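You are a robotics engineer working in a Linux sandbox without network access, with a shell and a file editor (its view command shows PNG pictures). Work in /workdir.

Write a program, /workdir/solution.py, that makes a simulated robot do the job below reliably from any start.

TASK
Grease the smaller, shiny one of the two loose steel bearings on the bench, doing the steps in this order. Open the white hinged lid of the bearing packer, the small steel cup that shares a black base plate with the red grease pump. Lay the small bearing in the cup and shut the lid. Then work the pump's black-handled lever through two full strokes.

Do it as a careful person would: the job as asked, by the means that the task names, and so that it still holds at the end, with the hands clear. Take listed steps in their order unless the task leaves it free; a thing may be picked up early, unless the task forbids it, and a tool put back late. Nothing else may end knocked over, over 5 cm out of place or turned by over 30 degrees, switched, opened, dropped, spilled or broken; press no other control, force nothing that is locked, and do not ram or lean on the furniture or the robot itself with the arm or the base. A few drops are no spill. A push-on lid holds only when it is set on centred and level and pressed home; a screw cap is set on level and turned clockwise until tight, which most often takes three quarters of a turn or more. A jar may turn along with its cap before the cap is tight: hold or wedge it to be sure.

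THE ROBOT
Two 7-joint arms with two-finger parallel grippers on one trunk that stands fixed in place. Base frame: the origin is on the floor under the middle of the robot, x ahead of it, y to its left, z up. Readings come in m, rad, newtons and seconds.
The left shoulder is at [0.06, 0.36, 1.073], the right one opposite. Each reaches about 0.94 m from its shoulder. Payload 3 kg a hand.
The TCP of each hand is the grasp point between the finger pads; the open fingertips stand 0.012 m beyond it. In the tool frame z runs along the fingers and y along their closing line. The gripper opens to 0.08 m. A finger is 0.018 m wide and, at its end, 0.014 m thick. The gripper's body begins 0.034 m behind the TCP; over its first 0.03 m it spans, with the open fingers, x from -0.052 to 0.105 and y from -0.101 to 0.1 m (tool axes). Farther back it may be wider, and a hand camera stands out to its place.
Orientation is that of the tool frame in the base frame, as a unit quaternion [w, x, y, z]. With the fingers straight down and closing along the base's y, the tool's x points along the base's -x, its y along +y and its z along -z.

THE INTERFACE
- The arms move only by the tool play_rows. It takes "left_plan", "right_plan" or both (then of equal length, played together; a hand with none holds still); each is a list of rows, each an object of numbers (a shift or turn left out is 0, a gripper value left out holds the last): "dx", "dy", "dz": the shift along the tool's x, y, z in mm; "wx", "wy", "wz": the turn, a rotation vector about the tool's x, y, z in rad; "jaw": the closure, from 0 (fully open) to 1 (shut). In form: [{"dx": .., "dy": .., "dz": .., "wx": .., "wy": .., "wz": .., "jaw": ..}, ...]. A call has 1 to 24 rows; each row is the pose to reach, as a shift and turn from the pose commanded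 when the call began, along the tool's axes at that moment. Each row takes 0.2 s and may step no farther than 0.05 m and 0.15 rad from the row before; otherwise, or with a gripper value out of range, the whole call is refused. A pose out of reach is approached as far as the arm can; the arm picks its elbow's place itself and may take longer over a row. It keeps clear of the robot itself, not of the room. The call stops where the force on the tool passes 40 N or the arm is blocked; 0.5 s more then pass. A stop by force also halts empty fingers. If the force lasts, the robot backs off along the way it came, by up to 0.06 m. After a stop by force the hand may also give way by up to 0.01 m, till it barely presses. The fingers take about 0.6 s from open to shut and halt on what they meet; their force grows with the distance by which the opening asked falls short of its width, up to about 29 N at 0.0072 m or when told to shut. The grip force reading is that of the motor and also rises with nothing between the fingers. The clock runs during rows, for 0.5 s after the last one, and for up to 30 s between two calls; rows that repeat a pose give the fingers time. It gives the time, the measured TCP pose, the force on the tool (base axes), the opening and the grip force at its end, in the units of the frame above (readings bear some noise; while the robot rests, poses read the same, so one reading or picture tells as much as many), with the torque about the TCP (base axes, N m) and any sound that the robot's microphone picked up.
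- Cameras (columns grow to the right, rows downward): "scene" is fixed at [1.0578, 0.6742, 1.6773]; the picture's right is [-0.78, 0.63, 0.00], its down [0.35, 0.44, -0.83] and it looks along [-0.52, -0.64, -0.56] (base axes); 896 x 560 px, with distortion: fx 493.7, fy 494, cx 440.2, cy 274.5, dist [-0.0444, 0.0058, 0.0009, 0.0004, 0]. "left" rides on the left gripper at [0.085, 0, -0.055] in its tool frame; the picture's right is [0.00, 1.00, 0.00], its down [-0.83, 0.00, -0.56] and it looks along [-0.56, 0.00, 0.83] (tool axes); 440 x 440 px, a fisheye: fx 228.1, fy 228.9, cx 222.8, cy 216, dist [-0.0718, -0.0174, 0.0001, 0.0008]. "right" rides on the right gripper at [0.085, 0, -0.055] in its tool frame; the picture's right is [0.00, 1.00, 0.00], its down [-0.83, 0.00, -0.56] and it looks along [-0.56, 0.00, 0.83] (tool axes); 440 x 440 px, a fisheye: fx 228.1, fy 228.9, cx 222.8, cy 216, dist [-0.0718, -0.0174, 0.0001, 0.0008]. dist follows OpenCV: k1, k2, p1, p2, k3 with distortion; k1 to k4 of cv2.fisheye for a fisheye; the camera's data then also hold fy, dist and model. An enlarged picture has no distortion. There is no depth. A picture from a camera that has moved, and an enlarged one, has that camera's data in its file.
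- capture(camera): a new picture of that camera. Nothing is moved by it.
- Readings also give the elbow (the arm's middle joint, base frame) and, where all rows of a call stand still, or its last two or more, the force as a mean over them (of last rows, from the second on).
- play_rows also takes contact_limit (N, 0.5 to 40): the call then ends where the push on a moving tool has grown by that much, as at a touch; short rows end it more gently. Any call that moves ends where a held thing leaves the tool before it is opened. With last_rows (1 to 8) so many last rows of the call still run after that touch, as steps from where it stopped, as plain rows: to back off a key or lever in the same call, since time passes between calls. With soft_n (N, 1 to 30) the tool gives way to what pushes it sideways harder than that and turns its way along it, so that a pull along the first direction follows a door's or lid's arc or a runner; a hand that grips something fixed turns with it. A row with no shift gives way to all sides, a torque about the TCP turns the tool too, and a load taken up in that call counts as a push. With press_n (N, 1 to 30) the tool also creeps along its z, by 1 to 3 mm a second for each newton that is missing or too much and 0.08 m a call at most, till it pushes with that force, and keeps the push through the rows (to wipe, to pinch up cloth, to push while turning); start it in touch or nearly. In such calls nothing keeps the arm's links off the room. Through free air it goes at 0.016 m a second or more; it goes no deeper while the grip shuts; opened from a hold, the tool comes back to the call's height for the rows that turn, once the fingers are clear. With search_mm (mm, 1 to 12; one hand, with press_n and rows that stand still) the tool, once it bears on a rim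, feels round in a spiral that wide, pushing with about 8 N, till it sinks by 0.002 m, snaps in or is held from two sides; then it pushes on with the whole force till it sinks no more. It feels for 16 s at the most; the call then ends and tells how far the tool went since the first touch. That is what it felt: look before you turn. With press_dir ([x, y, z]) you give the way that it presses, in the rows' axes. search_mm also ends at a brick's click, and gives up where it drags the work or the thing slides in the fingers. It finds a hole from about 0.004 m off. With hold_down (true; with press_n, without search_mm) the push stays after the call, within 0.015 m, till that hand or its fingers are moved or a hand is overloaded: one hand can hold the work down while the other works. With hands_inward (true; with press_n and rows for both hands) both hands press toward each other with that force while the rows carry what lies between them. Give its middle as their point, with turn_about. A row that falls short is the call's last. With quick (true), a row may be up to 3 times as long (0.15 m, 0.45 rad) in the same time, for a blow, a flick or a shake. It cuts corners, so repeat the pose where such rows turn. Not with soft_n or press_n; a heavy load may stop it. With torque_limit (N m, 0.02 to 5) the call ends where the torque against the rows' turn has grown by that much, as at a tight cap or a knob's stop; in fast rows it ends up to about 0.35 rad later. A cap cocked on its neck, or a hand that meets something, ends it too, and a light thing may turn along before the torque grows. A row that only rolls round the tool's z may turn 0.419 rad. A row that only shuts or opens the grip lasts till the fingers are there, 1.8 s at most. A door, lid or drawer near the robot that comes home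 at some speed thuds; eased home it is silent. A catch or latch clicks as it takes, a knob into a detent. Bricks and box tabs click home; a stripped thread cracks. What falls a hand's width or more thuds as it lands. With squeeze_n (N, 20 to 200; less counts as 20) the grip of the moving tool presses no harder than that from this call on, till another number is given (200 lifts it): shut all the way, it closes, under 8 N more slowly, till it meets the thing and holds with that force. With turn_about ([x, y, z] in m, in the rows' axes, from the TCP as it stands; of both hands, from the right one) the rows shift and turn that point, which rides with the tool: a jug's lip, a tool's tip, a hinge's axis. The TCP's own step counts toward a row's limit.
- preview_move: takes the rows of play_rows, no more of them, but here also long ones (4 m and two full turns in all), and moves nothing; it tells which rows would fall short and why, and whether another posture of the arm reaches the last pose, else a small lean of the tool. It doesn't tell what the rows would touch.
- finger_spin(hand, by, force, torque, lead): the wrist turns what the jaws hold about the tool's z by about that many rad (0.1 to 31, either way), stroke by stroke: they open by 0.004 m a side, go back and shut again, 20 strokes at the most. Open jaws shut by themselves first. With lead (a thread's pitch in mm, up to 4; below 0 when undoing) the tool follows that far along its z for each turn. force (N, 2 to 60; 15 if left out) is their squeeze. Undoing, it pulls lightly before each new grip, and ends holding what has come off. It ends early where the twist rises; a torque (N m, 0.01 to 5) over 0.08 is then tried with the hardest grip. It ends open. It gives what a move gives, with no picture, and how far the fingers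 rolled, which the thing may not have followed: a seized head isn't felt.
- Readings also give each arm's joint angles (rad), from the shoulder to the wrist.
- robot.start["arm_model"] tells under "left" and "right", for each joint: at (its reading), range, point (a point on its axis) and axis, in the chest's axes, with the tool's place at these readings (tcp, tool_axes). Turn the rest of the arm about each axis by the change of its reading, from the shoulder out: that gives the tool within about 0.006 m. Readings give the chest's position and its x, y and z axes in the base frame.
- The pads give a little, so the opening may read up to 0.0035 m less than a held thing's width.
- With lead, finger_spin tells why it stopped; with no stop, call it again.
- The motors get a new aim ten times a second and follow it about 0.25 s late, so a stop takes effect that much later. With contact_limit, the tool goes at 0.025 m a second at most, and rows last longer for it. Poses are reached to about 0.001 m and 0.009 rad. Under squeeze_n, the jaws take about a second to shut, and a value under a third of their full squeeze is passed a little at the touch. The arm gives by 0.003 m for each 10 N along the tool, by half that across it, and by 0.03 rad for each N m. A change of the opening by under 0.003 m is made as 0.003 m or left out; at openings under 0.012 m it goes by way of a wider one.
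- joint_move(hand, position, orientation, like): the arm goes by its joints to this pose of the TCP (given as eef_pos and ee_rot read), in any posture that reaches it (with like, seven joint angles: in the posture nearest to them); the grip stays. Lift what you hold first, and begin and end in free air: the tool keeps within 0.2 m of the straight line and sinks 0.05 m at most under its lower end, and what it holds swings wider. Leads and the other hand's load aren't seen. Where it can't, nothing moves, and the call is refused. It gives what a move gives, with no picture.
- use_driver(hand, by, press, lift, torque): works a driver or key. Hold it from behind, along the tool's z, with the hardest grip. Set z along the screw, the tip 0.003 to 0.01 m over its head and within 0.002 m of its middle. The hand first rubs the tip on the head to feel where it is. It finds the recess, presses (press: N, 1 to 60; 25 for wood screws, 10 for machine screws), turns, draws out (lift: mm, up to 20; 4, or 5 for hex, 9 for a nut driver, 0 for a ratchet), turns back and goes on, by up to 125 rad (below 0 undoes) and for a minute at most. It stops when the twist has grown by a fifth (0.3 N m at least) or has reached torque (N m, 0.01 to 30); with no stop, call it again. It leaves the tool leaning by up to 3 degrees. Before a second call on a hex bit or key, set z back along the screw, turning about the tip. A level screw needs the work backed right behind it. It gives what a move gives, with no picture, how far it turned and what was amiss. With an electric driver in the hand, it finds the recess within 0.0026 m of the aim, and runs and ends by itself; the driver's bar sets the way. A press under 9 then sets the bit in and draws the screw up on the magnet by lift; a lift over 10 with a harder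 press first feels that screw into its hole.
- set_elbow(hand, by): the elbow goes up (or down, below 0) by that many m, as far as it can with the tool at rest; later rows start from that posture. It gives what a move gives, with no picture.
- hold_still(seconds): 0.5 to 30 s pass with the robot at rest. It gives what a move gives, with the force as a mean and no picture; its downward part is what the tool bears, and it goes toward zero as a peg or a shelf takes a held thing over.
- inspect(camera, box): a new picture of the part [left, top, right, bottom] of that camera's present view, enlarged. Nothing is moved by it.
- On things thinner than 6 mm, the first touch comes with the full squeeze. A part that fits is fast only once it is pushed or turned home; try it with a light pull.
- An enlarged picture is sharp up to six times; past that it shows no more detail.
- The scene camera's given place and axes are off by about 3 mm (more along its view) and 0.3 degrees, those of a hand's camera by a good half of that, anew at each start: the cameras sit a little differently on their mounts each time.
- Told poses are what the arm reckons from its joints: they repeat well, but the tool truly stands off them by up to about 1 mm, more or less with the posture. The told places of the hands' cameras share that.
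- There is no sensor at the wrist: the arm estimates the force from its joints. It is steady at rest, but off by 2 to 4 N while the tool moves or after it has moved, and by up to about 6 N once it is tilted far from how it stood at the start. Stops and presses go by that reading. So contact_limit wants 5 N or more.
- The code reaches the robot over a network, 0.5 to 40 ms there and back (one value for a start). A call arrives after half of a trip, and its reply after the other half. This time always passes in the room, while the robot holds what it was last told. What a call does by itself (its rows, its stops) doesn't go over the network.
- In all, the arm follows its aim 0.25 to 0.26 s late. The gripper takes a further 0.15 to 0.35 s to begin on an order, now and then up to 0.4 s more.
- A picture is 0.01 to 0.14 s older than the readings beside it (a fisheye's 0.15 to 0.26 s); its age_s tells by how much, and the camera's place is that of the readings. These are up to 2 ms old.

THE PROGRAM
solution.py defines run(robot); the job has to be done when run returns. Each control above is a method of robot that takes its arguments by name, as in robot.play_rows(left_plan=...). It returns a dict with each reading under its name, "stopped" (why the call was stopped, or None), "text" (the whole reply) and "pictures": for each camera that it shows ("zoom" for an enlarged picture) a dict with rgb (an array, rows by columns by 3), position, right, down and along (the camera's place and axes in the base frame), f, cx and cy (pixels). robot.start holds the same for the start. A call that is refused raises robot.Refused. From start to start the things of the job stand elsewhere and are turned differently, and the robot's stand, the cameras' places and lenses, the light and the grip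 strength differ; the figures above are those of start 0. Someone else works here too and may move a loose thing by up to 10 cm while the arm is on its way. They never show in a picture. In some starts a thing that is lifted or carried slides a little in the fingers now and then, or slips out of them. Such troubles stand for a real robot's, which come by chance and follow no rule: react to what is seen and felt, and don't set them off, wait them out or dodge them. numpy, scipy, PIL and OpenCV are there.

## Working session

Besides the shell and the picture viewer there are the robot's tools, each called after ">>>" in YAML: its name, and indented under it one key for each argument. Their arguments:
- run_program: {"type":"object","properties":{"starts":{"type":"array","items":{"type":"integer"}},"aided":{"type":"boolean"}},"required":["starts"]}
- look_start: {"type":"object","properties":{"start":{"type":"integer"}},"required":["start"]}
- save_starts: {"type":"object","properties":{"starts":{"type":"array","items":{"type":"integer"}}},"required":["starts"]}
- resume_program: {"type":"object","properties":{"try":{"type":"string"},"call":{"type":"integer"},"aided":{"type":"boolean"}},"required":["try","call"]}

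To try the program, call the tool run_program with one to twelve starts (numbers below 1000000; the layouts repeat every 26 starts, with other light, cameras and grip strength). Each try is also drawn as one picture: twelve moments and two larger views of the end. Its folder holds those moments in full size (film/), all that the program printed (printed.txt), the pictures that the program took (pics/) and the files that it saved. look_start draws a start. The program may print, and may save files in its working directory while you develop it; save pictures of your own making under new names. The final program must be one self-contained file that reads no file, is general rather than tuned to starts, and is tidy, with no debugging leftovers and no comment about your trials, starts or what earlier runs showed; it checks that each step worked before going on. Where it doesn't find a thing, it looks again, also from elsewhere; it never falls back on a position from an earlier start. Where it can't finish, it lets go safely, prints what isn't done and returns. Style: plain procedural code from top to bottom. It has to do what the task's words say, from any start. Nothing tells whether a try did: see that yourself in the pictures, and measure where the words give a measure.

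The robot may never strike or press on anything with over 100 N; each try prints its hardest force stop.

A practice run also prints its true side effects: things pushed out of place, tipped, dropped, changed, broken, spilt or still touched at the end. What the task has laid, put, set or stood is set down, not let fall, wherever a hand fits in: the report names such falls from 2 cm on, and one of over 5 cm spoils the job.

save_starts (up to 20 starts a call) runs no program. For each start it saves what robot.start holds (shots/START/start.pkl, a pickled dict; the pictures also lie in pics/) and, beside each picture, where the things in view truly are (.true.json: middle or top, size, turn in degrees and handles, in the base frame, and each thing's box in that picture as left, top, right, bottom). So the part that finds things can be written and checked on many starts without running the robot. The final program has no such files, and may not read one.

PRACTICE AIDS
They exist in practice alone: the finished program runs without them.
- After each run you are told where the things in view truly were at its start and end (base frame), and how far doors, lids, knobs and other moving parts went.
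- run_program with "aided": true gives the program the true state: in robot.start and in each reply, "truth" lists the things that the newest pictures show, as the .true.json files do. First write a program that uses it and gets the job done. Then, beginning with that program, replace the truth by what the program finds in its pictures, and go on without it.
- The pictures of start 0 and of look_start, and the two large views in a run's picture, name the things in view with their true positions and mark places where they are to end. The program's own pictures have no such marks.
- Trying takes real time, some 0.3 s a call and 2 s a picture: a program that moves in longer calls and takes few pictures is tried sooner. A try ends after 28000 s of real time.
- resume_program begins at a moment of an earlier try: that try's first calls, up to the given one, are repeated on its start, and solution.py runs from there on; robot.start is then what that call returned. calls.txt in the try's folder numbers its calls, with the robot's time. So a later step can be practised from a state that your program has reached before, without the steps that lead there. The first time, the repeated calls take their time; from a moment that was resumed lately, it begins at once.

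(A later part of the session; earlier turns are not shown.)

```bash
cd /workdir && cat build.sh && wc -l src/*.py solution.py && cat src/a_head.py
```

```text
#!/bin/bash
cd /workdir
python3 - "$@" <<'PY'
import sys
parts=[open(f'src/{n}.py').read().strip('\n') for n in ['a_head','b_see','c_arm','d_steps']+sys.argv[1:]]
open('solution.py','w').write('\n\n\n'.join(parts)+'\n')
PY
python3 -c "import ast;ast.parse(open('/workdir/solution.py').read())"; wc -l solution.py
  136 src/a_head.py
  239 src/b_see.py
  220 src/c_arm.py
  373 src/d_steps.py
   26 src/x1.py
   62 src/z_dev.py
 1036 solution.py
 2092 total
"""Grease the small bearing: open the packer, lay the bearing in, shut the lid, pump twice.

The packer's frame has its origin on the bench under the middle of the cup. Its x axis runs from
the lid's tab to the hinge, its y axis away from the pump, its z axis up. Lengths are in metres.
"""
from itertools import islice, product
from types import SimpleNamespace

import cv2
import numpy as np
from scipy import ndimage
from scipy.spatial.transform import Rotation

X, Y, Z = np.eye(3)
HANDS = ("left", "right")

# The packer, in its own frame. A box is its middle and its half sizes.
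PLATE = np.array([[0.005, -0.065, 0.005], [0.065, 0.125, 0.005]])
CUP = np.array([[0.0, 0.0, 0.055], [0.033, 0.033, 0.009]])
CUP_FLOOR, CUP_RIM = 0.050, 0.064
PEDESTAL_RADIUS, PEDESTAL_TOP = 0.046, 0.046
PUMP, PUMP_RADIUS, PUMP_TOP = np.array([0.0, -0.13, 0.0]), 0.033, 0.172

# The shut lid, from its hinge.
HINGE = np.array([0.042, 0.0, 0.072])
LID = np.array([[-0.042, 0.0, 0.002], [0.035, 0.035, 0.006]])
TAB = np.array([[-0.089, 0.0, 0.005], [0.013, 0.015, 0.003]])
TAB_PINCH = np.array([-0.0935, 0.0, 0.005])
LID_OPEN = np.radians(105)

# The lever rests raised by LEVER_REST and is pushed down through LEVER_STROKE.
PIVOT = np.array([0.03, -0.13, 0.205])
LEVER_REST, LEVER_STROKE = np.radians(28), np.radians(30)
HANDLE_END, HANDLE_RADIUS, HANDLE_GRIP = 0.21, 0.011, 0.185

# The small bearing and its red seal.
BEARING_RADIUS, BEARING_HEIGHT = 0.024, 0.014
SEAL_INNER, SEAL_MIDDLE, SEAL_OUTER = 0.0135, 0.0163, 0.0191
BEARING_SEEN, SEAL_SEEN = 0.1, 0.04

# Taking it: the depth of the grip, the fingers' openings, and sidesteps on the way to the cup.
GRIP_DEPTH, HOVER, OVER_CUP, PICK_OPENING, DROP_OPENING = 0.011, 0.075, 0.035, 0.072, 0.056
PAIRS, LID_PUSH = 40, 9.0
LOOKOUTS = (((-0.06, 0.20, 0.30), (0, 0.10, 0)), ((0.02, 0.05, 0.28), (0, -0.02, 0)),
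            ((-0.14, 0.04, 0.24), (0, -0.02, 0)))
CUP_LOOKOUT = ((-0.04, 0.04, 0.24), (0, 0, CUP_RIM))
DETOURS = np.array([(0, 0, 0), (-0.05, 0, 0), (-0.1, 0, 0.02), (0, 0.05, 0.02), (0, 0, 0.04), (0, 0, 0.1)])
ATTEMPTS, STROKES, TAB_OPENING, HANDLE_OPENING = 3, 2, 0.052, 0.06

# The hand, in the tool frame. Balls (x, y, z, radius) stand in for its shape.
FULL_OPENING, FINGER_TIP, FINGER_HALF_WIDTH, PAD_MIDDLE, PALM = 0.08, 0.012, 0.009, 0.0037, -0.034
CAMERA_PLACE, CAMERA_VIEW = np.array([0.085, 0.0, -0.055]), np.array([-0.56, 0.0, 0.83])
PAD_EDGE = np.array([[0.0086, 0.0093, 0.0119], [0.0086, 0.0091, -0.0045], [-0.0083, 0.0086, -0.0045]])
FINGER_BALLS = np.array([(0, side * y, z, r) for side in (-1, 1) for y, z, r in
                         ((0.007, 0.003, 0.010), (0.011, -0.012, 0.011), (0.016, -0.026, 0.012))])
HAND_BALLS = np.array(
    [(x, y, -0.046, 0.012) for x in (-0.012, 0.012) for y in np.linspace(-0.09, 0.09, 11)]
    + [(0, y, -0.074, 0.03) for y in np.linspace(-0.076, 0.076, 7)]
    + [(-0.038, y, z, 0.016) for y in (-0.009, 0.009) for z in (-0.048, -0.07)]
    + [(0.094, 0, -0.068, 0.022), (0.062, 0, -0.09, 0.014)]
    + [(0, 0, z, 0.055) for z in (-0.135, -0.19, -0.235)]
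    + [(0.045, 0.045, -0.135, 0.03), (-0.045, -0.045, -0.135, 0.03)])
WRIST_REACH = 0.719

# The cells, in the packer's frame, in which other things on the bench are mapped.
CELL, MAP_CORNER, MAP_SHAPE = 0.01, np.array([-0.35, -0.6, 0.005]), (75, 140, 30)


class Unfinished(Exception):
    """The job cannot be carried on."""


# ---------------------------------------------------------------- geometry

def turn(axis, angle):
    """Rotation matrices about one axis, for an angle or an array of angles."""
    k = np.cross(np.eye(3), axis / np.linalg.norm(axis))
    angle = np.asarray(angle, float)[..., None, None]
    return np.eye(3) + np.sin(angle) * k + (1 - np.cos(angle)) * (k @ k)


def unit(vectors):
    return vectors / np.linalg.norm(vectors, axis=-1, keepdims=True)


def tool_axes(yaw, lean):
    """Fingers down, closing level, camera toward yaw; lean swings the fingertips that way too."""
    return turn(Z, yaw) @ turn(-Y, lean) @ np.diag([1.0, -1.0, -1.0])


def to_base(packer, points):
    """From the frame of a packer (x, y, z, heading) to the base frame."""
    return packer[:3] + points @ turn(Z, packer[3]).T


def to_packer(packer, points):
    return (points - packer[:3]) @ turn(Z, packer[3])


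def on_lid(points, angle):
    """Where points of the shut lid are when it is open by that angle."""
    return HINGE + (turn(Y, angle) @ points[..., None])[..., 0]


def on_lever(radius, pushed):
    """The point that far out along the lever when it is pushed down by that angle."""
    return PIVOT - (turn(Y, LEVER_REST - pushed) @ X) * np.asarray(radius)[..., None]


def box_distance(points, box):
    beyond = np.abs(points - box[0]) - box[1]
    return np.linalg.norm(np.maximum(beyond, 0), axis=-1) + np.minimum(beyond.max(-1), 0)


def post_distance(points, foot, radius, top):
    out = np.linalg.norm((points - foot)[..., :2], axis=-1) - radius
    up = points[..., 2] - top
    return np.hypot(np.maximum(out, 0), np.maximum(up, 0)) + np.minimum(np.maximum(out, up), 0)


def rod_distance(points, start, end, radius):
    share = np.clip((points - start) @ (end - start) / np.sum((end - start) ** 2), 0, 1)
    return np.linalg.norm(points - start - share[..., None] * (end - start), axis=-1) - radius


def packer_distance(points, lid, lever=True):
    """Distance from points in the packer's frame to the packer, its pump and maybe the lever."""
    from_hinge = (points - HINGE) @ turn(Y, lid)
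    distances = [box_distance(points, PLATE), box_distance(points, CUP),
                 box_distance(from_hinge, LID), box_distance(from_hinge, TAB),
                 post_distance(points, 0, PEDESTAL_RADIUS, PEDESTAL_TOP),
                 post_distance(points, PUMP, PUMP_RADIUS, PUMP_TOP),
                 post_distance(points, PIVOT, 0.015, PIVOT[2])]
    if lever:
        distances.append(rod_distance(points, PIVOT, on_lever(HANDLE_END, 0), HANDLE_RADIUS))
    return np.min(distances, axis=0)
```

```bash
cd /workdir && cat src/b_see.py
```

```text
# ---------------------------------------------------------------- seeing

def ramp(values, low, high):
    return np.clip((values - low) / (high - low), 0, 1)


def read_picture(raw):
    """A camera's data with maps of how red, warm, light, wooden and white each pixel is."""
    view = SimpleNamespace(
        place=np.array(raw["position"]), axes=np.array([raw["right"], raw["down"], raw["along"]]),
        focal=np.array([raw["f"], raw.get("fy", raw["f"])]), middle=np.array([raw["cx"], raw["cy"]]),
        dist=raw.get("dist", np.zeros(5)), fisheye=raw.get("model") == "fisheye")
    r, g, b = np.moveaxis(cv2.GaussianBlur(np.float32(raw["rgb"]), (0, 0), 0.6), 2, 0)
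    total, redness = r + g + b + 30, np.minimum(r - 2 * g + b, r - g)
    view.red = ramp(redness / total, 0.07, 0.25)
    warmth = ramp((r - b) / total, 0.08, 0.16)
    view.wood = warmth * ramp((g - b) / total, 0.05, 0.08) * (1 - ramp(redness / total, 0.04, 0.1))
    view.bare = cv2.erode(view.wood, np.ones((3, 3)))
    level = np.average(r, weights=view.wood + 1e-6)
    view.redness, view.warm, view.light = redness / level, (r - b) / level, b / level
    view.white = ramp(view.light, 0.6, 1.1) * (1 - warmth)
    view.grey = (1 - warmth) * (total > 45)
    return view


def project(view, points):
    """Pixel columns and rows of points; those out of the lens's field land outside the picture."""
    x, y, z = np.moveaxis((points - view.place) @ view.axes.T, -1, 0)
    k, across = view.dist, np.hypot(x, y) + 1e-9
    off_axis = np.arctan2(across, z)
    if view.fisheye:
        scale = off_axis * np.polyval([*k[::-1], 1], off_axis ** 2) / across
        x, y = x * scale, y * scale
    else:
        x, y = x / np.maximum(z, 1e-3), y / np.maximum(z, 1e-3)
        rr = x * x + y * y
        scale = 1 + rr * (k[0] + rr * (k[1] + rr * k[4])) + 2 * (k[2] * y + k[3] * x)
        x, y = x * scale + k[3] * rr, y * scale + k[2] * rr
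    pixels = view.middle + view.focal * np.stack([x, y], -1)
    return np.where(off_axis[..., None] < 1.05, pixels, -10)


def sample(view, tone, points):
    """That map of the view where the points appear in it; 0 outside the picture."""
    rows_and_columns = np.moveaxis(project(view, points), -1, 0)[::-1]
    return ndimage.map_coordinates(getattr(view, tone), rows_and_columns, order=1)


def seen(views, tone, points):
    return np.mean([sample(view, tone, points) for view in views], axis=0)


def climb(score, guess, steps, halvings):
    """Hill-climb from a guess; score rates many rows of numbers at once."""
    moves = np.array(list(product((0, -1, 1), repeat=len(guess)))) * steps
    for halved in range(halvings):
        for _ in range(12):
            options = guess + moves / 2 ** halved
            scores = score(options)
            guess = options[np.argmax(scores)]
            if np.argmax(scores) == 0:
                break
    return guess, scores.max()


def mount_error(view, place, tool, opening):
    """How far a hand's camera sits off its told place, in the tool frame, going by the dark pads."""
    edge = np.linspace(PAD_EDGE[:-1], PAD_EDGE[1:], 9)[1:-1].reshape(-1, 3) + opening / 2 * Y

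    def contrast(shifts):
        sides = [np.vstack([side, side * [1, -1, 1]]) for side in (edge - 0.0008 * Y, edge + 0.0008 * Y)]
        pad, finger = (sample(view, "light", place + (side - shifts[:, None]) @ tool.T) for side in sides)
        return np.mean((finger - pad) / (finger + pad + 0.05), axis=1)

    shifts = np.mgrid[-8:9, -8:9, -8:9].reshape(3, -1).T / 1000
    shift, best = climb(contrast, shifts[np.argmax(contrast(shifts))], 0.0005, 3)
    return shift if best > 0.2 else np.zeros(3)


def circle(count):
    return turn(Z, np.linspace(0, 2 * np.pi, count, endpoint=False)) @ X


def outline(box, count):
    """Points round the top of a box, and the outward direction at each."""
    along = np.linspace(-0.85, 0.85, count)[:, None]
    sides = [(X, Y), (Y, X), (-X, Y), (-Y, X)]
    points = np.vstack([box[0] + (out + along * side + Z) * box[1] for out, side in sides])
    return points, np.repeat([out for out, _ in sides], count, axis=0)


def placed(packers, points):
    """Points of the packer in the base frame, for each of many packers."""
    return packers[:, None, :3] + points @ turn(Z, packers[:, 3]).swapaxes(1, 2)


def packer_likeness(views, packers):
    """From 0 to 1: how well a white lid, a red pump and a dark plate on wood show there."""
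    edge, outward = outline(PLATE, 4)
    lid, inward = outline(LID, 2)
    parts = [("white", HINGE + lid - 0.012 * inward), ("grey", edge - 0.012 * outward),
             ("red", PUMP + np.linspace(0.03, PUMP_TOP, 7)[:, None] * Z),
             ("wood", edge * [1, 1, 0] + 0.015 * outward)]
    shares = [seen(views, tone, placed(packers, points)).mean(1) for tone, points in parts]
    return np.prod(shares, axis=0) ** 0.25


def find_packer(views):
    """Search all the space within reach for the packer. Gives it and its likeness."""
    feet = np.mgrid[0.2:1.15:0.02, -1.0:1.0:0.02, 0.6:1.2:0.02].reshape(3, -1).T
    white = seen(views, "white", feet + HINGE[2] * Z)
    feet, white = feet[white > 0.4], white[white > 0.4]
    promise = white * seen(views, "wood", feet[:, None] + 0.1 * circle(8)).mean(1)
    packers = np.array([(*foot, heading) for foot in feet[np.argsort(-promise)[:600]]
                        for heading in np.radians(np.arange(-180, 180, 15))]).reshape(-1, 4)
    best = packers[np.argsort(-packer_likeness(views, packers))[:5]]
    fits = [climb(lambda options: packer_likeness(views, options), packer,
                  [0.008, 0.008, 0.008, 0.08], 2) for packer in best]
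    return max(fits, key=lambda fit: fit[1], default=(None, 0))


def silhouette(box, eye, count):
    """Points on the edges that bound a box as seen from the eye, and the way outward at each."""
    points, outward = [], []
    for along, first, second in ((X, Y, Z), (Y, Z, X), (Z, X, Y)):
        for one, other in product((first, -first), (second, -second)):
            corner = box[0] + (one + other) * box[1]
            if ((eye - corner) @ one > 0) != ((eye - corner) @ other > 0):
                half = along * box[1]
                points += [corner + share * half for share in np.linspace(-0.85, 0.85, count)]
                across = unit(np.cross(along, eye - corner))
                outward += [across * np.sign(across @ (one + other)) * half.sum() / box[1].sum()] * count
    return np.array(points), np.array(outward)


def outline_contrast(view, tone, packers, box, spread, pivot=0 * Z, axes=np.eye(3)):
    """How much more of a tone lies just inside the outline of a box than just outside it."""
    points, outward = silhouette(box, (to_packer(packers[0], view.place) - pivot) @ axes, 12)
    inside, outside = (
        sample(view, tone, placed(packers, pivot + (points + side * spread * unit(outward)) @ axes.T))
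        for side in (-1, 1))
    return np.tanh(2 * (inside - outside)) @ np.linalg.norm(outward, axis=1) / 48


def lid_contrast(views, packers, angle, spread):
    return np.mean([weight * outline_contrast(view, "light", packers, box, spread, HINGE, turn(Y, angle))
                    for view in views for box, weight in ((LID - [0 * Z, [0.0007] * 3], 1.4), (TAB, 0.6))], axis=0)


def fit_packer(views, packer, spreads):
    """Fit the outlines of the plate and the shut lid. Gives the packer and their contrast."""
    def contrast(packers):
        plate = np.mean([outline_contrast(view, "warm", packers, PLATE, spread) for view in views], axis=0)
        return 0.4 * lid_contrast(views, packers, 0.0, spread) - plate

    for spread in spreads:
        packer, best = climb(contrast, packer, spread * np.array([0.5, 0.5, 0.5, 5]), 3)
    return packer, best


def lid_angle(views, packer):
    """The opening at which the lid's outline shows most sharply."""
    angles = np.linspace(0, LID_OPEN, 71)
    return angles[np.argmax([lid_contrast(views, packer[None], angle, 0.002) for angle in angles])]


def seal_contrast(view, tops, radii, tilts=0 * Z[None, :2]):
    """In each direction round each bearing's top: how much redder the seal is than the steel.

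    radii are those of a ring inside the seal, two on it and one outside; tilts are slopes.
    """
    spokes = circle(16)
    spokes = unit(spokes + (tilts @ spokes[:, :2].T)[..., None] * Z)
    inside, first, second, outside = (sample(view, "redness", tops[:, None] + radius * spokes)
                                      for radius in radii)
    return first - inside, second - outside


def bearing_likeness(views, tops):
    """How clearly a red ring of just the small bearing's size shows at each place."""
    radii, likeness = SEAL_MIDDLE + np.array([-0.009, 0, 0, 0.008]), []
    for view in views:
        contrast = np.minimum(*seal_contrast(view, tops, radii))
        likeness.append(np.sort(contrast, axis=1)[:, 2:8].mean(1))
    return np.maximum(likeness, 0).sum(0)


def resting_top(packer, places):
    """The top of a bearing that lies at each place: on the bench, the plate, the rim or in the cup."""
    level = to_packer(packer, np.c_[places, np.zeros(len(places))]) * [1, 1, 0]
    off_cup, on_plate = np.abs(level).max(1), box_distance(level + PLATE[0, 2] * Z, PLATE) < 0
    floor = np.select([off_cup < 0.01, off_cup < CUP[1, 0], on_plate], [CUP_FLOOR, CUP_RIM, 2 * PLATE[1, 2]])
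    return np.c_[places, packer[2] + floor + BEARING_HEIGHT]


def find_bearing(views, packer, middle, reach):
    """The top of the small bearing if it shows within reach of a place, else None."""
    offsets = np.mgrid[-reach:reach:0.004, -reach:reach:0.004].reshape(2, -1).T
    tops = resting_top(packer, middle[:2] + offsets)
    redness = np.max([sample(view, "redness", tops[:, None] + SEAL_MIDDLE * circle(3)).min(1)
                      for view in views], axis=0)
    tops = tops[np.argsort(-redness)[:8000]]
    place, likeness = climb(lambda places: bearing_likeness(views, resting_top(packer, places)),
                            tops[np.argmax(bearing_likeness(views, tops)), :2], [0.002, 0.002], 3)
    return resting_top(packer, place[None])[0] if likeness > BEARING_SEEN else None


def fit_bearing(views, top):
    """The middle of the bearing's top from its seal's edges in close views; None if they are faint."""
    def sharpness(rows):
        radii = SEAL_INNER - spread, SEAL_INNER + spread, SEAL_OUTER - spread, SEAL_OUTER + spread
        return np.mean([seal_contrast(view, rows[:, :3], radii, rows[:, 3:]) for view in views], (0, 1, 3))

    fit = np.append(top, [0, 0])
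    for spread, step in ((0.0028, 0.004), (0.0014, 0.0007)):
        fit, sharpest = climb(sharpness, fit, step * np.array([1, 1, 1, 40, 40]), 3)
    return fit[:3] if sharpest > SEAL_SEEN else None


def map_clutter(views, packer, bearing):
    """For each cell, the distance to the other things on the bench.

    A cell is empty if any view shows bare bench through it. That leaves a low ridge over a flat
    thing like a rag, so what is mostly low is taken to be flat.
    """
    cells = MAP_CORNER + CELL * np.moveaxis(np.indices(MAP_SHAPE), 0, -1)
    bare = np.array([sample(view, "bare", to_base(packer, cells)) > 0.4 for view in views])
    corners = np.argwhere(ndimage.binary_opening(bare[..., 0].sum(0) >= 2, iterations=2))
    bench = np.zeros(MAP_SHAPE[:2], np.uint8)
    cv2.fillConvexPoly(bench, cv2.convexHull(np.int32(corners[:, ::-1])), 1)
    bench[box_distance(cells[:, :, 0], PLATE) < 0.04] = 0
    bench[np.linalg.norm(to_base(packer, cells[:, :, 0]) - bearing, axis=-1) < 0.04] = 0
    filled = ndimage.grey_closing(np.uint8(~bare.any(0)), (1, 1, 5)) & ~bare[..., :1].any(0)
    heights = ndimage.grey_opening(np.cumprod(filled, axis=2).sum(2) * bench, (2, 2))
    things, count = ndimage.label(heights)
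    for thing in range(1, count + 1):
        if np.median(heights[things == thing]) * CELL < 0.055:
            heights[things == thing] = 0
    return CELL * (ndimage.distance_transform_edt(np.indices(MAP_SHAPE)[2] >= heights[..., None]) - 0.5)
```

```bash
cd /workdir && cat src/c_arm.py; cat src/z_dev.py
```

```text
# ---------------------------------------------------------------- planning the arms

def read_arm(start, hand):
    """The arm's model in the base frame."""
    model, chest = start["arm_model"][hand], np.array(start["chest axes"])
    return SimpleNamespace(
        home=np.array(model["at"]), limits=np.array(model["range"]).T,
        points=model["point"] @ chest + start["chest position"], axes=model["axis"] @ chest,
        tcp=model["tcp"] @ chest + start["chest position"], tool=(model["tool_axes"] @ chest).T)


def forward(arm, joints):
    """For each row of joint angles: the tool's place and axes, the joints' places and axes."""
    rotation, shift = np.tile(np.eye(3), (len(joints), 1, 1)), np.zeros(3)
    points, axes = [], []
    for j in range(7):
        points.append(rotation @ arm.points[j] + shift)
        axes.append(rotation @ arm.axes[j])
        rotation = rotation @ turn(arm.axes[j], joints[:, j] - arm.home[j])
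        shift = points[j] - rotation @ arm.points[j]
    return rotation @ arm.tcp + shift, rotation @ arm.tool, np.stack(points, 1), np.stack(axes, 1)


def inverse(arm, places, tools, near=None):
    """Joint angles for each tool pose, on from the postures near if given, and the miss."""
    joints = np.tile(arm.home, (len(places), 1)) if near is None else near.copy()
    low, high = arm.limits
    for left in range(40 if near is None else 8, -1, -1):
        place, tool, points, axes = forward(arm, joints)
        twist = Rotation.from_matrix(tools @ tool.swapaxes(1, 2)).as_rotvec()
        miss = np.hstack([places - place, 0.3 * twist])[..., None]
        if left == 0:
            return joints, np.linalg.norm(miss, axis=(1, 2))
        slopes = np.dstack([np.cross(axes, place[:, None] - points), 0.3 * axes])
        jacobian = slopes.swapaxes(1, 2)
        ease = 0.1 * (np.exp((low - joints) / 0.2) - np.exp((joints - high) / 0.2))
        ease[:, 2] -= 0.1 * joints[:, 2] * (near is None)
        ease = ease[..., None] * (3 < left < 28)
        damped = jacobian @ slopes + 2e-4 * np.eye(6)
        step = (ease + slopes @ np.linalg.solve(damped, miss - jacobian @ ease))[..., 0]
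        joints += step * 0.3 / np.maximum(0.3, np.abs(step).max(1, keepdims=True))
        roll = (joints[:, 6] - (low[6] + high[6]) / 2 + np.pi) % (2 * np.pi) - np.pi
        joints = np.clip(joints, low, high)
        if left >= 28:
            joints[:, 6] = (low[6] + high[6]) / 2 + roll


def arm_balls(arm, joints, opening):
    """Middles and radii of the balls that stand in for the fingers, the hand and the forearm."""
    place, tool, points, axes = forward(arm, joints)
    fingers = FINGER_BALLS.copy()
    fingers[:, 1] += np.sign(fingers[:, 1]) * opening / 2
    hand = np.vstack([fingers, HAND_BALLS])
    wrist, to_elbow, side = points[:, 4], points[:, 3] - points[:, 4], axes[:, 5]
    forearm = [wrist + share * to_elbow for share in (0, 0.25, 0.5, 0.75, 1)]
    forearm += [wrist + 0.075 * side, wrist + 0.06 * side + 0.2 * to_elbow]
    middles = np.hstack([place[:, None] + hand[:, :3] @ tool.swapaxes(1, 2), np.stack(forearm, 1)])
    return middles, np.concatenate([hand[:, 3], np.full(len(forearm), 0.06)])


def other_hand(hand):
    return HANDS[hand == "left"]


def clearance(job, hand, joints, opening, lid, fingers=True, lever=True):
    """For each posture, the gap between the arm and the room, with the other arm at home."""
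    middles, radii = arm_balls(job.arms[hand], joints, opening)
    points = to_packer(job.packer, middles)
    cells = np.moveaxis(points - MAP_CORNER, -1, 0) / CELL
    clutter = ndimage.map_coordinates(job.clutter, cells, order=1, cval=1.0)
    bench = points[..., 2].copy()
    bench[:, :len(FINGER_BALLS)] += 0.03
    gaps = np.min([packer_distance(points, lid, lever), clutter, bench], axis=0) - radii
    other = job.arms[other_hand(hand)]
    resting, resting_radii = arm_balls(other, other.home[None], FULL_OPENING)
    apart = np.linalg.norm(middles[:, ::2, None] - resting[0, ::2], axis=-1)
    apart = (apart - radii[::2, None] - resting_radii[::2]).min((1, 2))
    return np.minimum(gaps[:, 0 if fingers else len(FINGER_BALLS):].min(1), apart)


def rate_paths(job, hand, stops, opening, near=None, **parts):
    """Follow many candidate paths at once; each stop is (places, tools, the lid's angle).

    Gives each path's first posture and its margin: the least of its clearance, its spare reach
    and its spare joint travel, as a length.
    """
    arm, margins, postures = job.arms[hand], [], []
    for places, tools, lid in stops:
        places = np.broadcast_to(places, (len(tools), 3))
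        near, miss = inverse(arm, places, tools, near)
        spare = np.minimum(near - arm.limits[0], arm.limits[1] - near).min(1)
        wrist = np.linalg.norm(forward(arm, near)[2][:, 4] - arm.points[0], axis=1)
        margin = np.min([clearance(job, hand, near, opening, lid, **parts), 0.1 * spare,
                         2 * (WRIST_REACH - wrist)], axis=0)
        margins.append(np.where(miss < 0.001, margin, -0.1 - miss))
        postures.append(near)
    return postures[0], np.min(margins, axis=0)


def risk(margin):
    return 0.03 * np.exp(-margin / 0.007)


def choose_path(job, stops, opening, costs, hands=HANDS, **parts):
    """The hand, the index, the first posture and the margin of the best candidate path."""
    options = []
    for hand in hands:
        first, margins = rate_paths(job, hand, stops, opening, **parts)
        totals = costs + risk(margins) + 0.001 * np.abs(first - joints_now(job, hand)).max(1)
        best = np.argmin(totals)
        options.append((totals[best], hand, best, first[best], margins[best]))
    return min(options, key=lambda option: option[0])[1:]


# ---------------------------------------------------------------- moving

def joints_now(job, hand):
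    return np.array(job.now[hand + "_joint angles"])


def pose_now(job, hand):
    rotation = Rotation.from_quat(np.roll(job.now[hand + "_ee_rot"], -1))
    return np.array(job.now[hand + "_eef_pos"]), rotation.as_matrix()


def force_now(job, hand):
    return np.array(job.now[hand + "_ft_force"])


def opening_now(job, hand):
    return job.now[hand + "_grip_width"]


def line(start, end, step):
    """Poses along the straight way between two poses, at most step apart."""
    twist = Rotation.from_matrix(start[1].T @ end[1]).as_rotvec()
    length = max(np.linalg.norm(end[0] - start[0]), 0.3 * np.linalg.norm(twist))
    return [(start[0] + share * (end[0] - start[0]),
             start[1] @ Rotation.from_rotvec(share * twist).as_matrix())
            for share in np.linspace(0, 1, int(length / step) + 2)[1:]]


def play(job, hand, way, step=0.02, opening=None, **options):
    """Take the tool through the poses of a way. False if a call was stopped."""
    poses = [pose for start, end in zip([job.aim[hand], *way], way) for pose in line(start, end, step)]
    for first in range(0, len(poses), 24):
        aim_place, aim_tool = job.aim[hand]
        rows = []
        for place, tool in poses[first:first + 24]:
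            shift = 1000 * (place - aim_place) @ aim_tool
            twist = Rotation.from_matrix(aim_tool.T @ tool).as_rotvec()
            rows.append(dict(zip(("dx", "dy", "dz", "wx", "wy", "wz"), map(float, [*shift, *twist]))))
            if opening is not None:
                rows[-1]["jaw"] = 1 - opening / FULL_OPENING
        job.now = job.robot.play_rows(**{hand + "_plan": rows}, **options)
        job.aim[hand] = pose_now(job, hand) if job.now["stopped"] else (place, tool)
        if job.now["stopped"]:
            return False
    return True


def move(job, hand, place, tool=None, **options):
    """Go straight to a pose. False if stopped on the way."""
    return play(job, hand, [(place, job.aim[hand][1] if tool is None else tool)], **options)


def set_opening(job, hand, opening, **options):
    play(job, hand, [job.aim[hand]], opening=opening, **options)


def back_off(job, hand, distance):
    place, tool = job.aim[hand]
    move(job, hand, place - distance * tool[:, 2], step=0.01)


def move_joints(job, hand, joints):
    """Go to a posture by the joints. False if that was refused."""
    place, tool = (values[0] for values in forward(job.arms[hand], joints[None])[:2])
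    orientation = np.roll(Rotation.from_matrix(tool).as_quat(), 1)
    try:
        job.now = job.robot.joint_move(hand=hand, position=place.tolist(),
                                       orientation=orientation.tolist(), like=joints.tolist())
    except job.robot.Refused:
        return False
    job.aim[hand] = pose_now(job, hand) if job.now["stopped"] else (place, tool)
    if job.now["stopped"]:
        raise Unfinished(f"the {hand} arm met something on its way")
    return True


def travel(job, hand, goal):
    """Take the empty hand to a posture, swung up from the shoulder as far as the way needs."""
    start, lift = joints_now(job, hand), -np.eye(7)[1]
    routes, costs = [], []
    for out, down in product((0, 0.15, 0.3, 0.5), repeat=2):
        route = [start, start + out * lift, goal + down * lift, goal]
        way = np.vstack([np.linspace(a, b, n) for a, b, n in zip(route, route[1:], (6, 30, 6))])
        gaps = clearance(job, hand, way, opening_now(job, hand), job.lid)
        wanted = np.full(len(way), 0.04)
        for end in (0, -1):
            wanted = np.minimum(wanted, gaps[end] + 0.05 * np.abs(way - way[end]).max(1))
        routes.append(route)
        costs.append(max(np.max(wanted - gaps), 0) + 0.003 * (out + down))
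    route = routes[np.argmin(costs)]
    for a, b in zip(route, route[1:]):
        if np.any(a != b) and not move_joints(job, hand, b):
            if not all(move_joints(job, hand, joints) for joints in np.linspace(a, b, 6)[1:]):
                raise Unfinished(f"the {hand} arm found no way to its work")


def go_home(job, hand):
    if np.abs(joints_now(job, hand) - job.arms[hand].home).max() > 0.3:
        travel(job, hand, job.arms[hand].home)


def reach(job, hand, posture, opening):
    """Get the other arm out of the way, set the fingers and take up a posture."""
    go_home(job, other_hand(hand))
    set_opening(job, hand, opening)
    travel(job, hand, posture)


# ======================= development logging only
import time as _time, functools as _ft, traceback as _tb
np.set_printoptions(precision=4, suppress=True, linewidth=200)
_T = {}; _N = [0]; _JOB = []
def _note(r):
    for t in (r.get('truth') or []): _T[t['name']] = t
def _truth():
    return {k[:9]: (v.get('now') if 'now' in v else (v.get('centre'), v.get('tilt'))) for k, v in _T.items() if k in ('bearing packer lid', 'grease pump lever', 'wheel bearing')}
class _Proxy:
    def __init__(s, robot): s._r = robot; s.start = robot.start; s.Refused = robot.Refused; _note(robot.start)
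    def __getattr__(s, name):
        def call(**kw):
            _N[0] += 1
            try: r = getattr(s._r, name)(**kw)
            except s.Refused as e:
                print(f'  #{_N[0]} {name} REFUSED {e}'); raise
            _note(r)
            if name in ('play_rows', 'joint_move'):
                h = kw.get('hand') or ('left' if 'left_plan' in kw else 'right')
                extra = [l for l in r['text'].split('\n') if l and not l.startswith(('left_', 'right_', 'chest', 't:', 'left joints', 'right joints', 'stopped in'))]
                p = np.array(r[h + '_eef_pos'])
                if _JOB and _JOB[0].packer is not None: p = to_packer(_JOB[0].packer, p)
                dj = f" dj={np.abs(np.array(r[h + '_joint angles']) - kw['like']).max():.2f}" if name == 'joint_move' else f" n={len(kw[h + '_plan'])}"
                print(f"  #{_N[0]} t={r['t']:.1f} {name[:4]} {h[0]}{dj} p={p} F={r[h + '_ft_force']} w={r[h + '_grip_width']} g={r[h + '_grip_force']}", r['stopped'] or '', ' '.join(extra)[:160])
            elif name == 'capture': print(f"  #{_N[0]} capture {kw['camera']}", _truth() if r.get('truth') else '')
            return r
        return call
def _log(name, show):
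    f = globals()[name]
    @_ft.wraps(f)
    def g(*a, **k):
        if a and hasattr(a[0], 'robot') and not _JOB: _JOB.append(a[0])
        t = _time.process_time(); out = f(*a, **k)
        print(f'{name} [{_time.process_time() - t:.1f}s]:', show(out, *a)); return out
    globals()[name] = g
def _perr(p):
    if 'packer cup' not in _T or p is None: return p
    c = _T['packer cup']; return 'err mm/deg', ((p - [*c['top'][:2], 0.9, np.radians(c['yaw'] + 90)]) * [1000, 1000, 1000, 57.3]).round(1)
def _berr(b):
    if 'wheel bearing' not in _T or b is None: return b
    return b, 'err mm', ((b - _T['wheel bearing']['centre'] - 0.007 * Z) * 1000).round(1)
_LAST = [0, 0]; _climb = climb
def climb(*a):
    o = _climb(*a); _LAST[:] = round(float(o[1]), 2), o[0]; return o
_log('mount_error', lambda o, *a: ((o * 1000).round(1), _LAST[0], 'told', ((a[0].place - a[1]) @ a[2] * 1000).round(1), a[3]))
_log('look', lambda o, job, cam: ((o.place - pose_now(job, cam)[0]) @ pose_now(job, cam)[1] * 1000).round(1) if cam in HANDS else '')
_log('survey', lambda o, job: job.hand)
_log('find_packer', lambda o, *a: (_perr(o[0]), round(o[1], 2)))
_log('fit_packer', lambda o, *a: (o[0], _perr(o[0]), round(o[1], 2)))
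_log('lid_angle', lambda o, *a: round(np.degrees(o), 1))
_log('find_bearing', lambda o, *a: (_berr(o), _LAST[0]))
_log('fit_bearing', lambda o, *a: (_berr(o), 'moved', ((_LAST[1][:3] - a[1]) * 1000).round(1), 'tilt', _LAST[1][3:].round(2), _LAST[0]))
_log('choose_path', lambda o, *a: (o[0], int(o[1]), o[2].round(2), round(o[3], 3)))
_log('plan_carry', lambda o, job, top: (o.hand, 'margin', round(o.margin, 3), 'lean', round(np.degrees(np.arcsin(o.way[0][1][2, 0]))), 'yaws', [round(np.degrees(np.arctan2(w[1][1, 1], w[1][0, 1]) + np.pi / 2 - job.packer[3])) for w in (o.way[0], o.way[-1])], 'mid', to_packer(job.packer, o.way[6][0]), 'bearing', to_packer(job.packer, top)))
for _n in ('pick_bearing', 'bearing_in_cup', 'stroke'): _log(_n, lambda o, *a: o)
_run = run
def run(robot):
    try: _run(_Proxy(robot))
    except Exception: print(_tb.format_exc())
    print(' ' * 3000)
```

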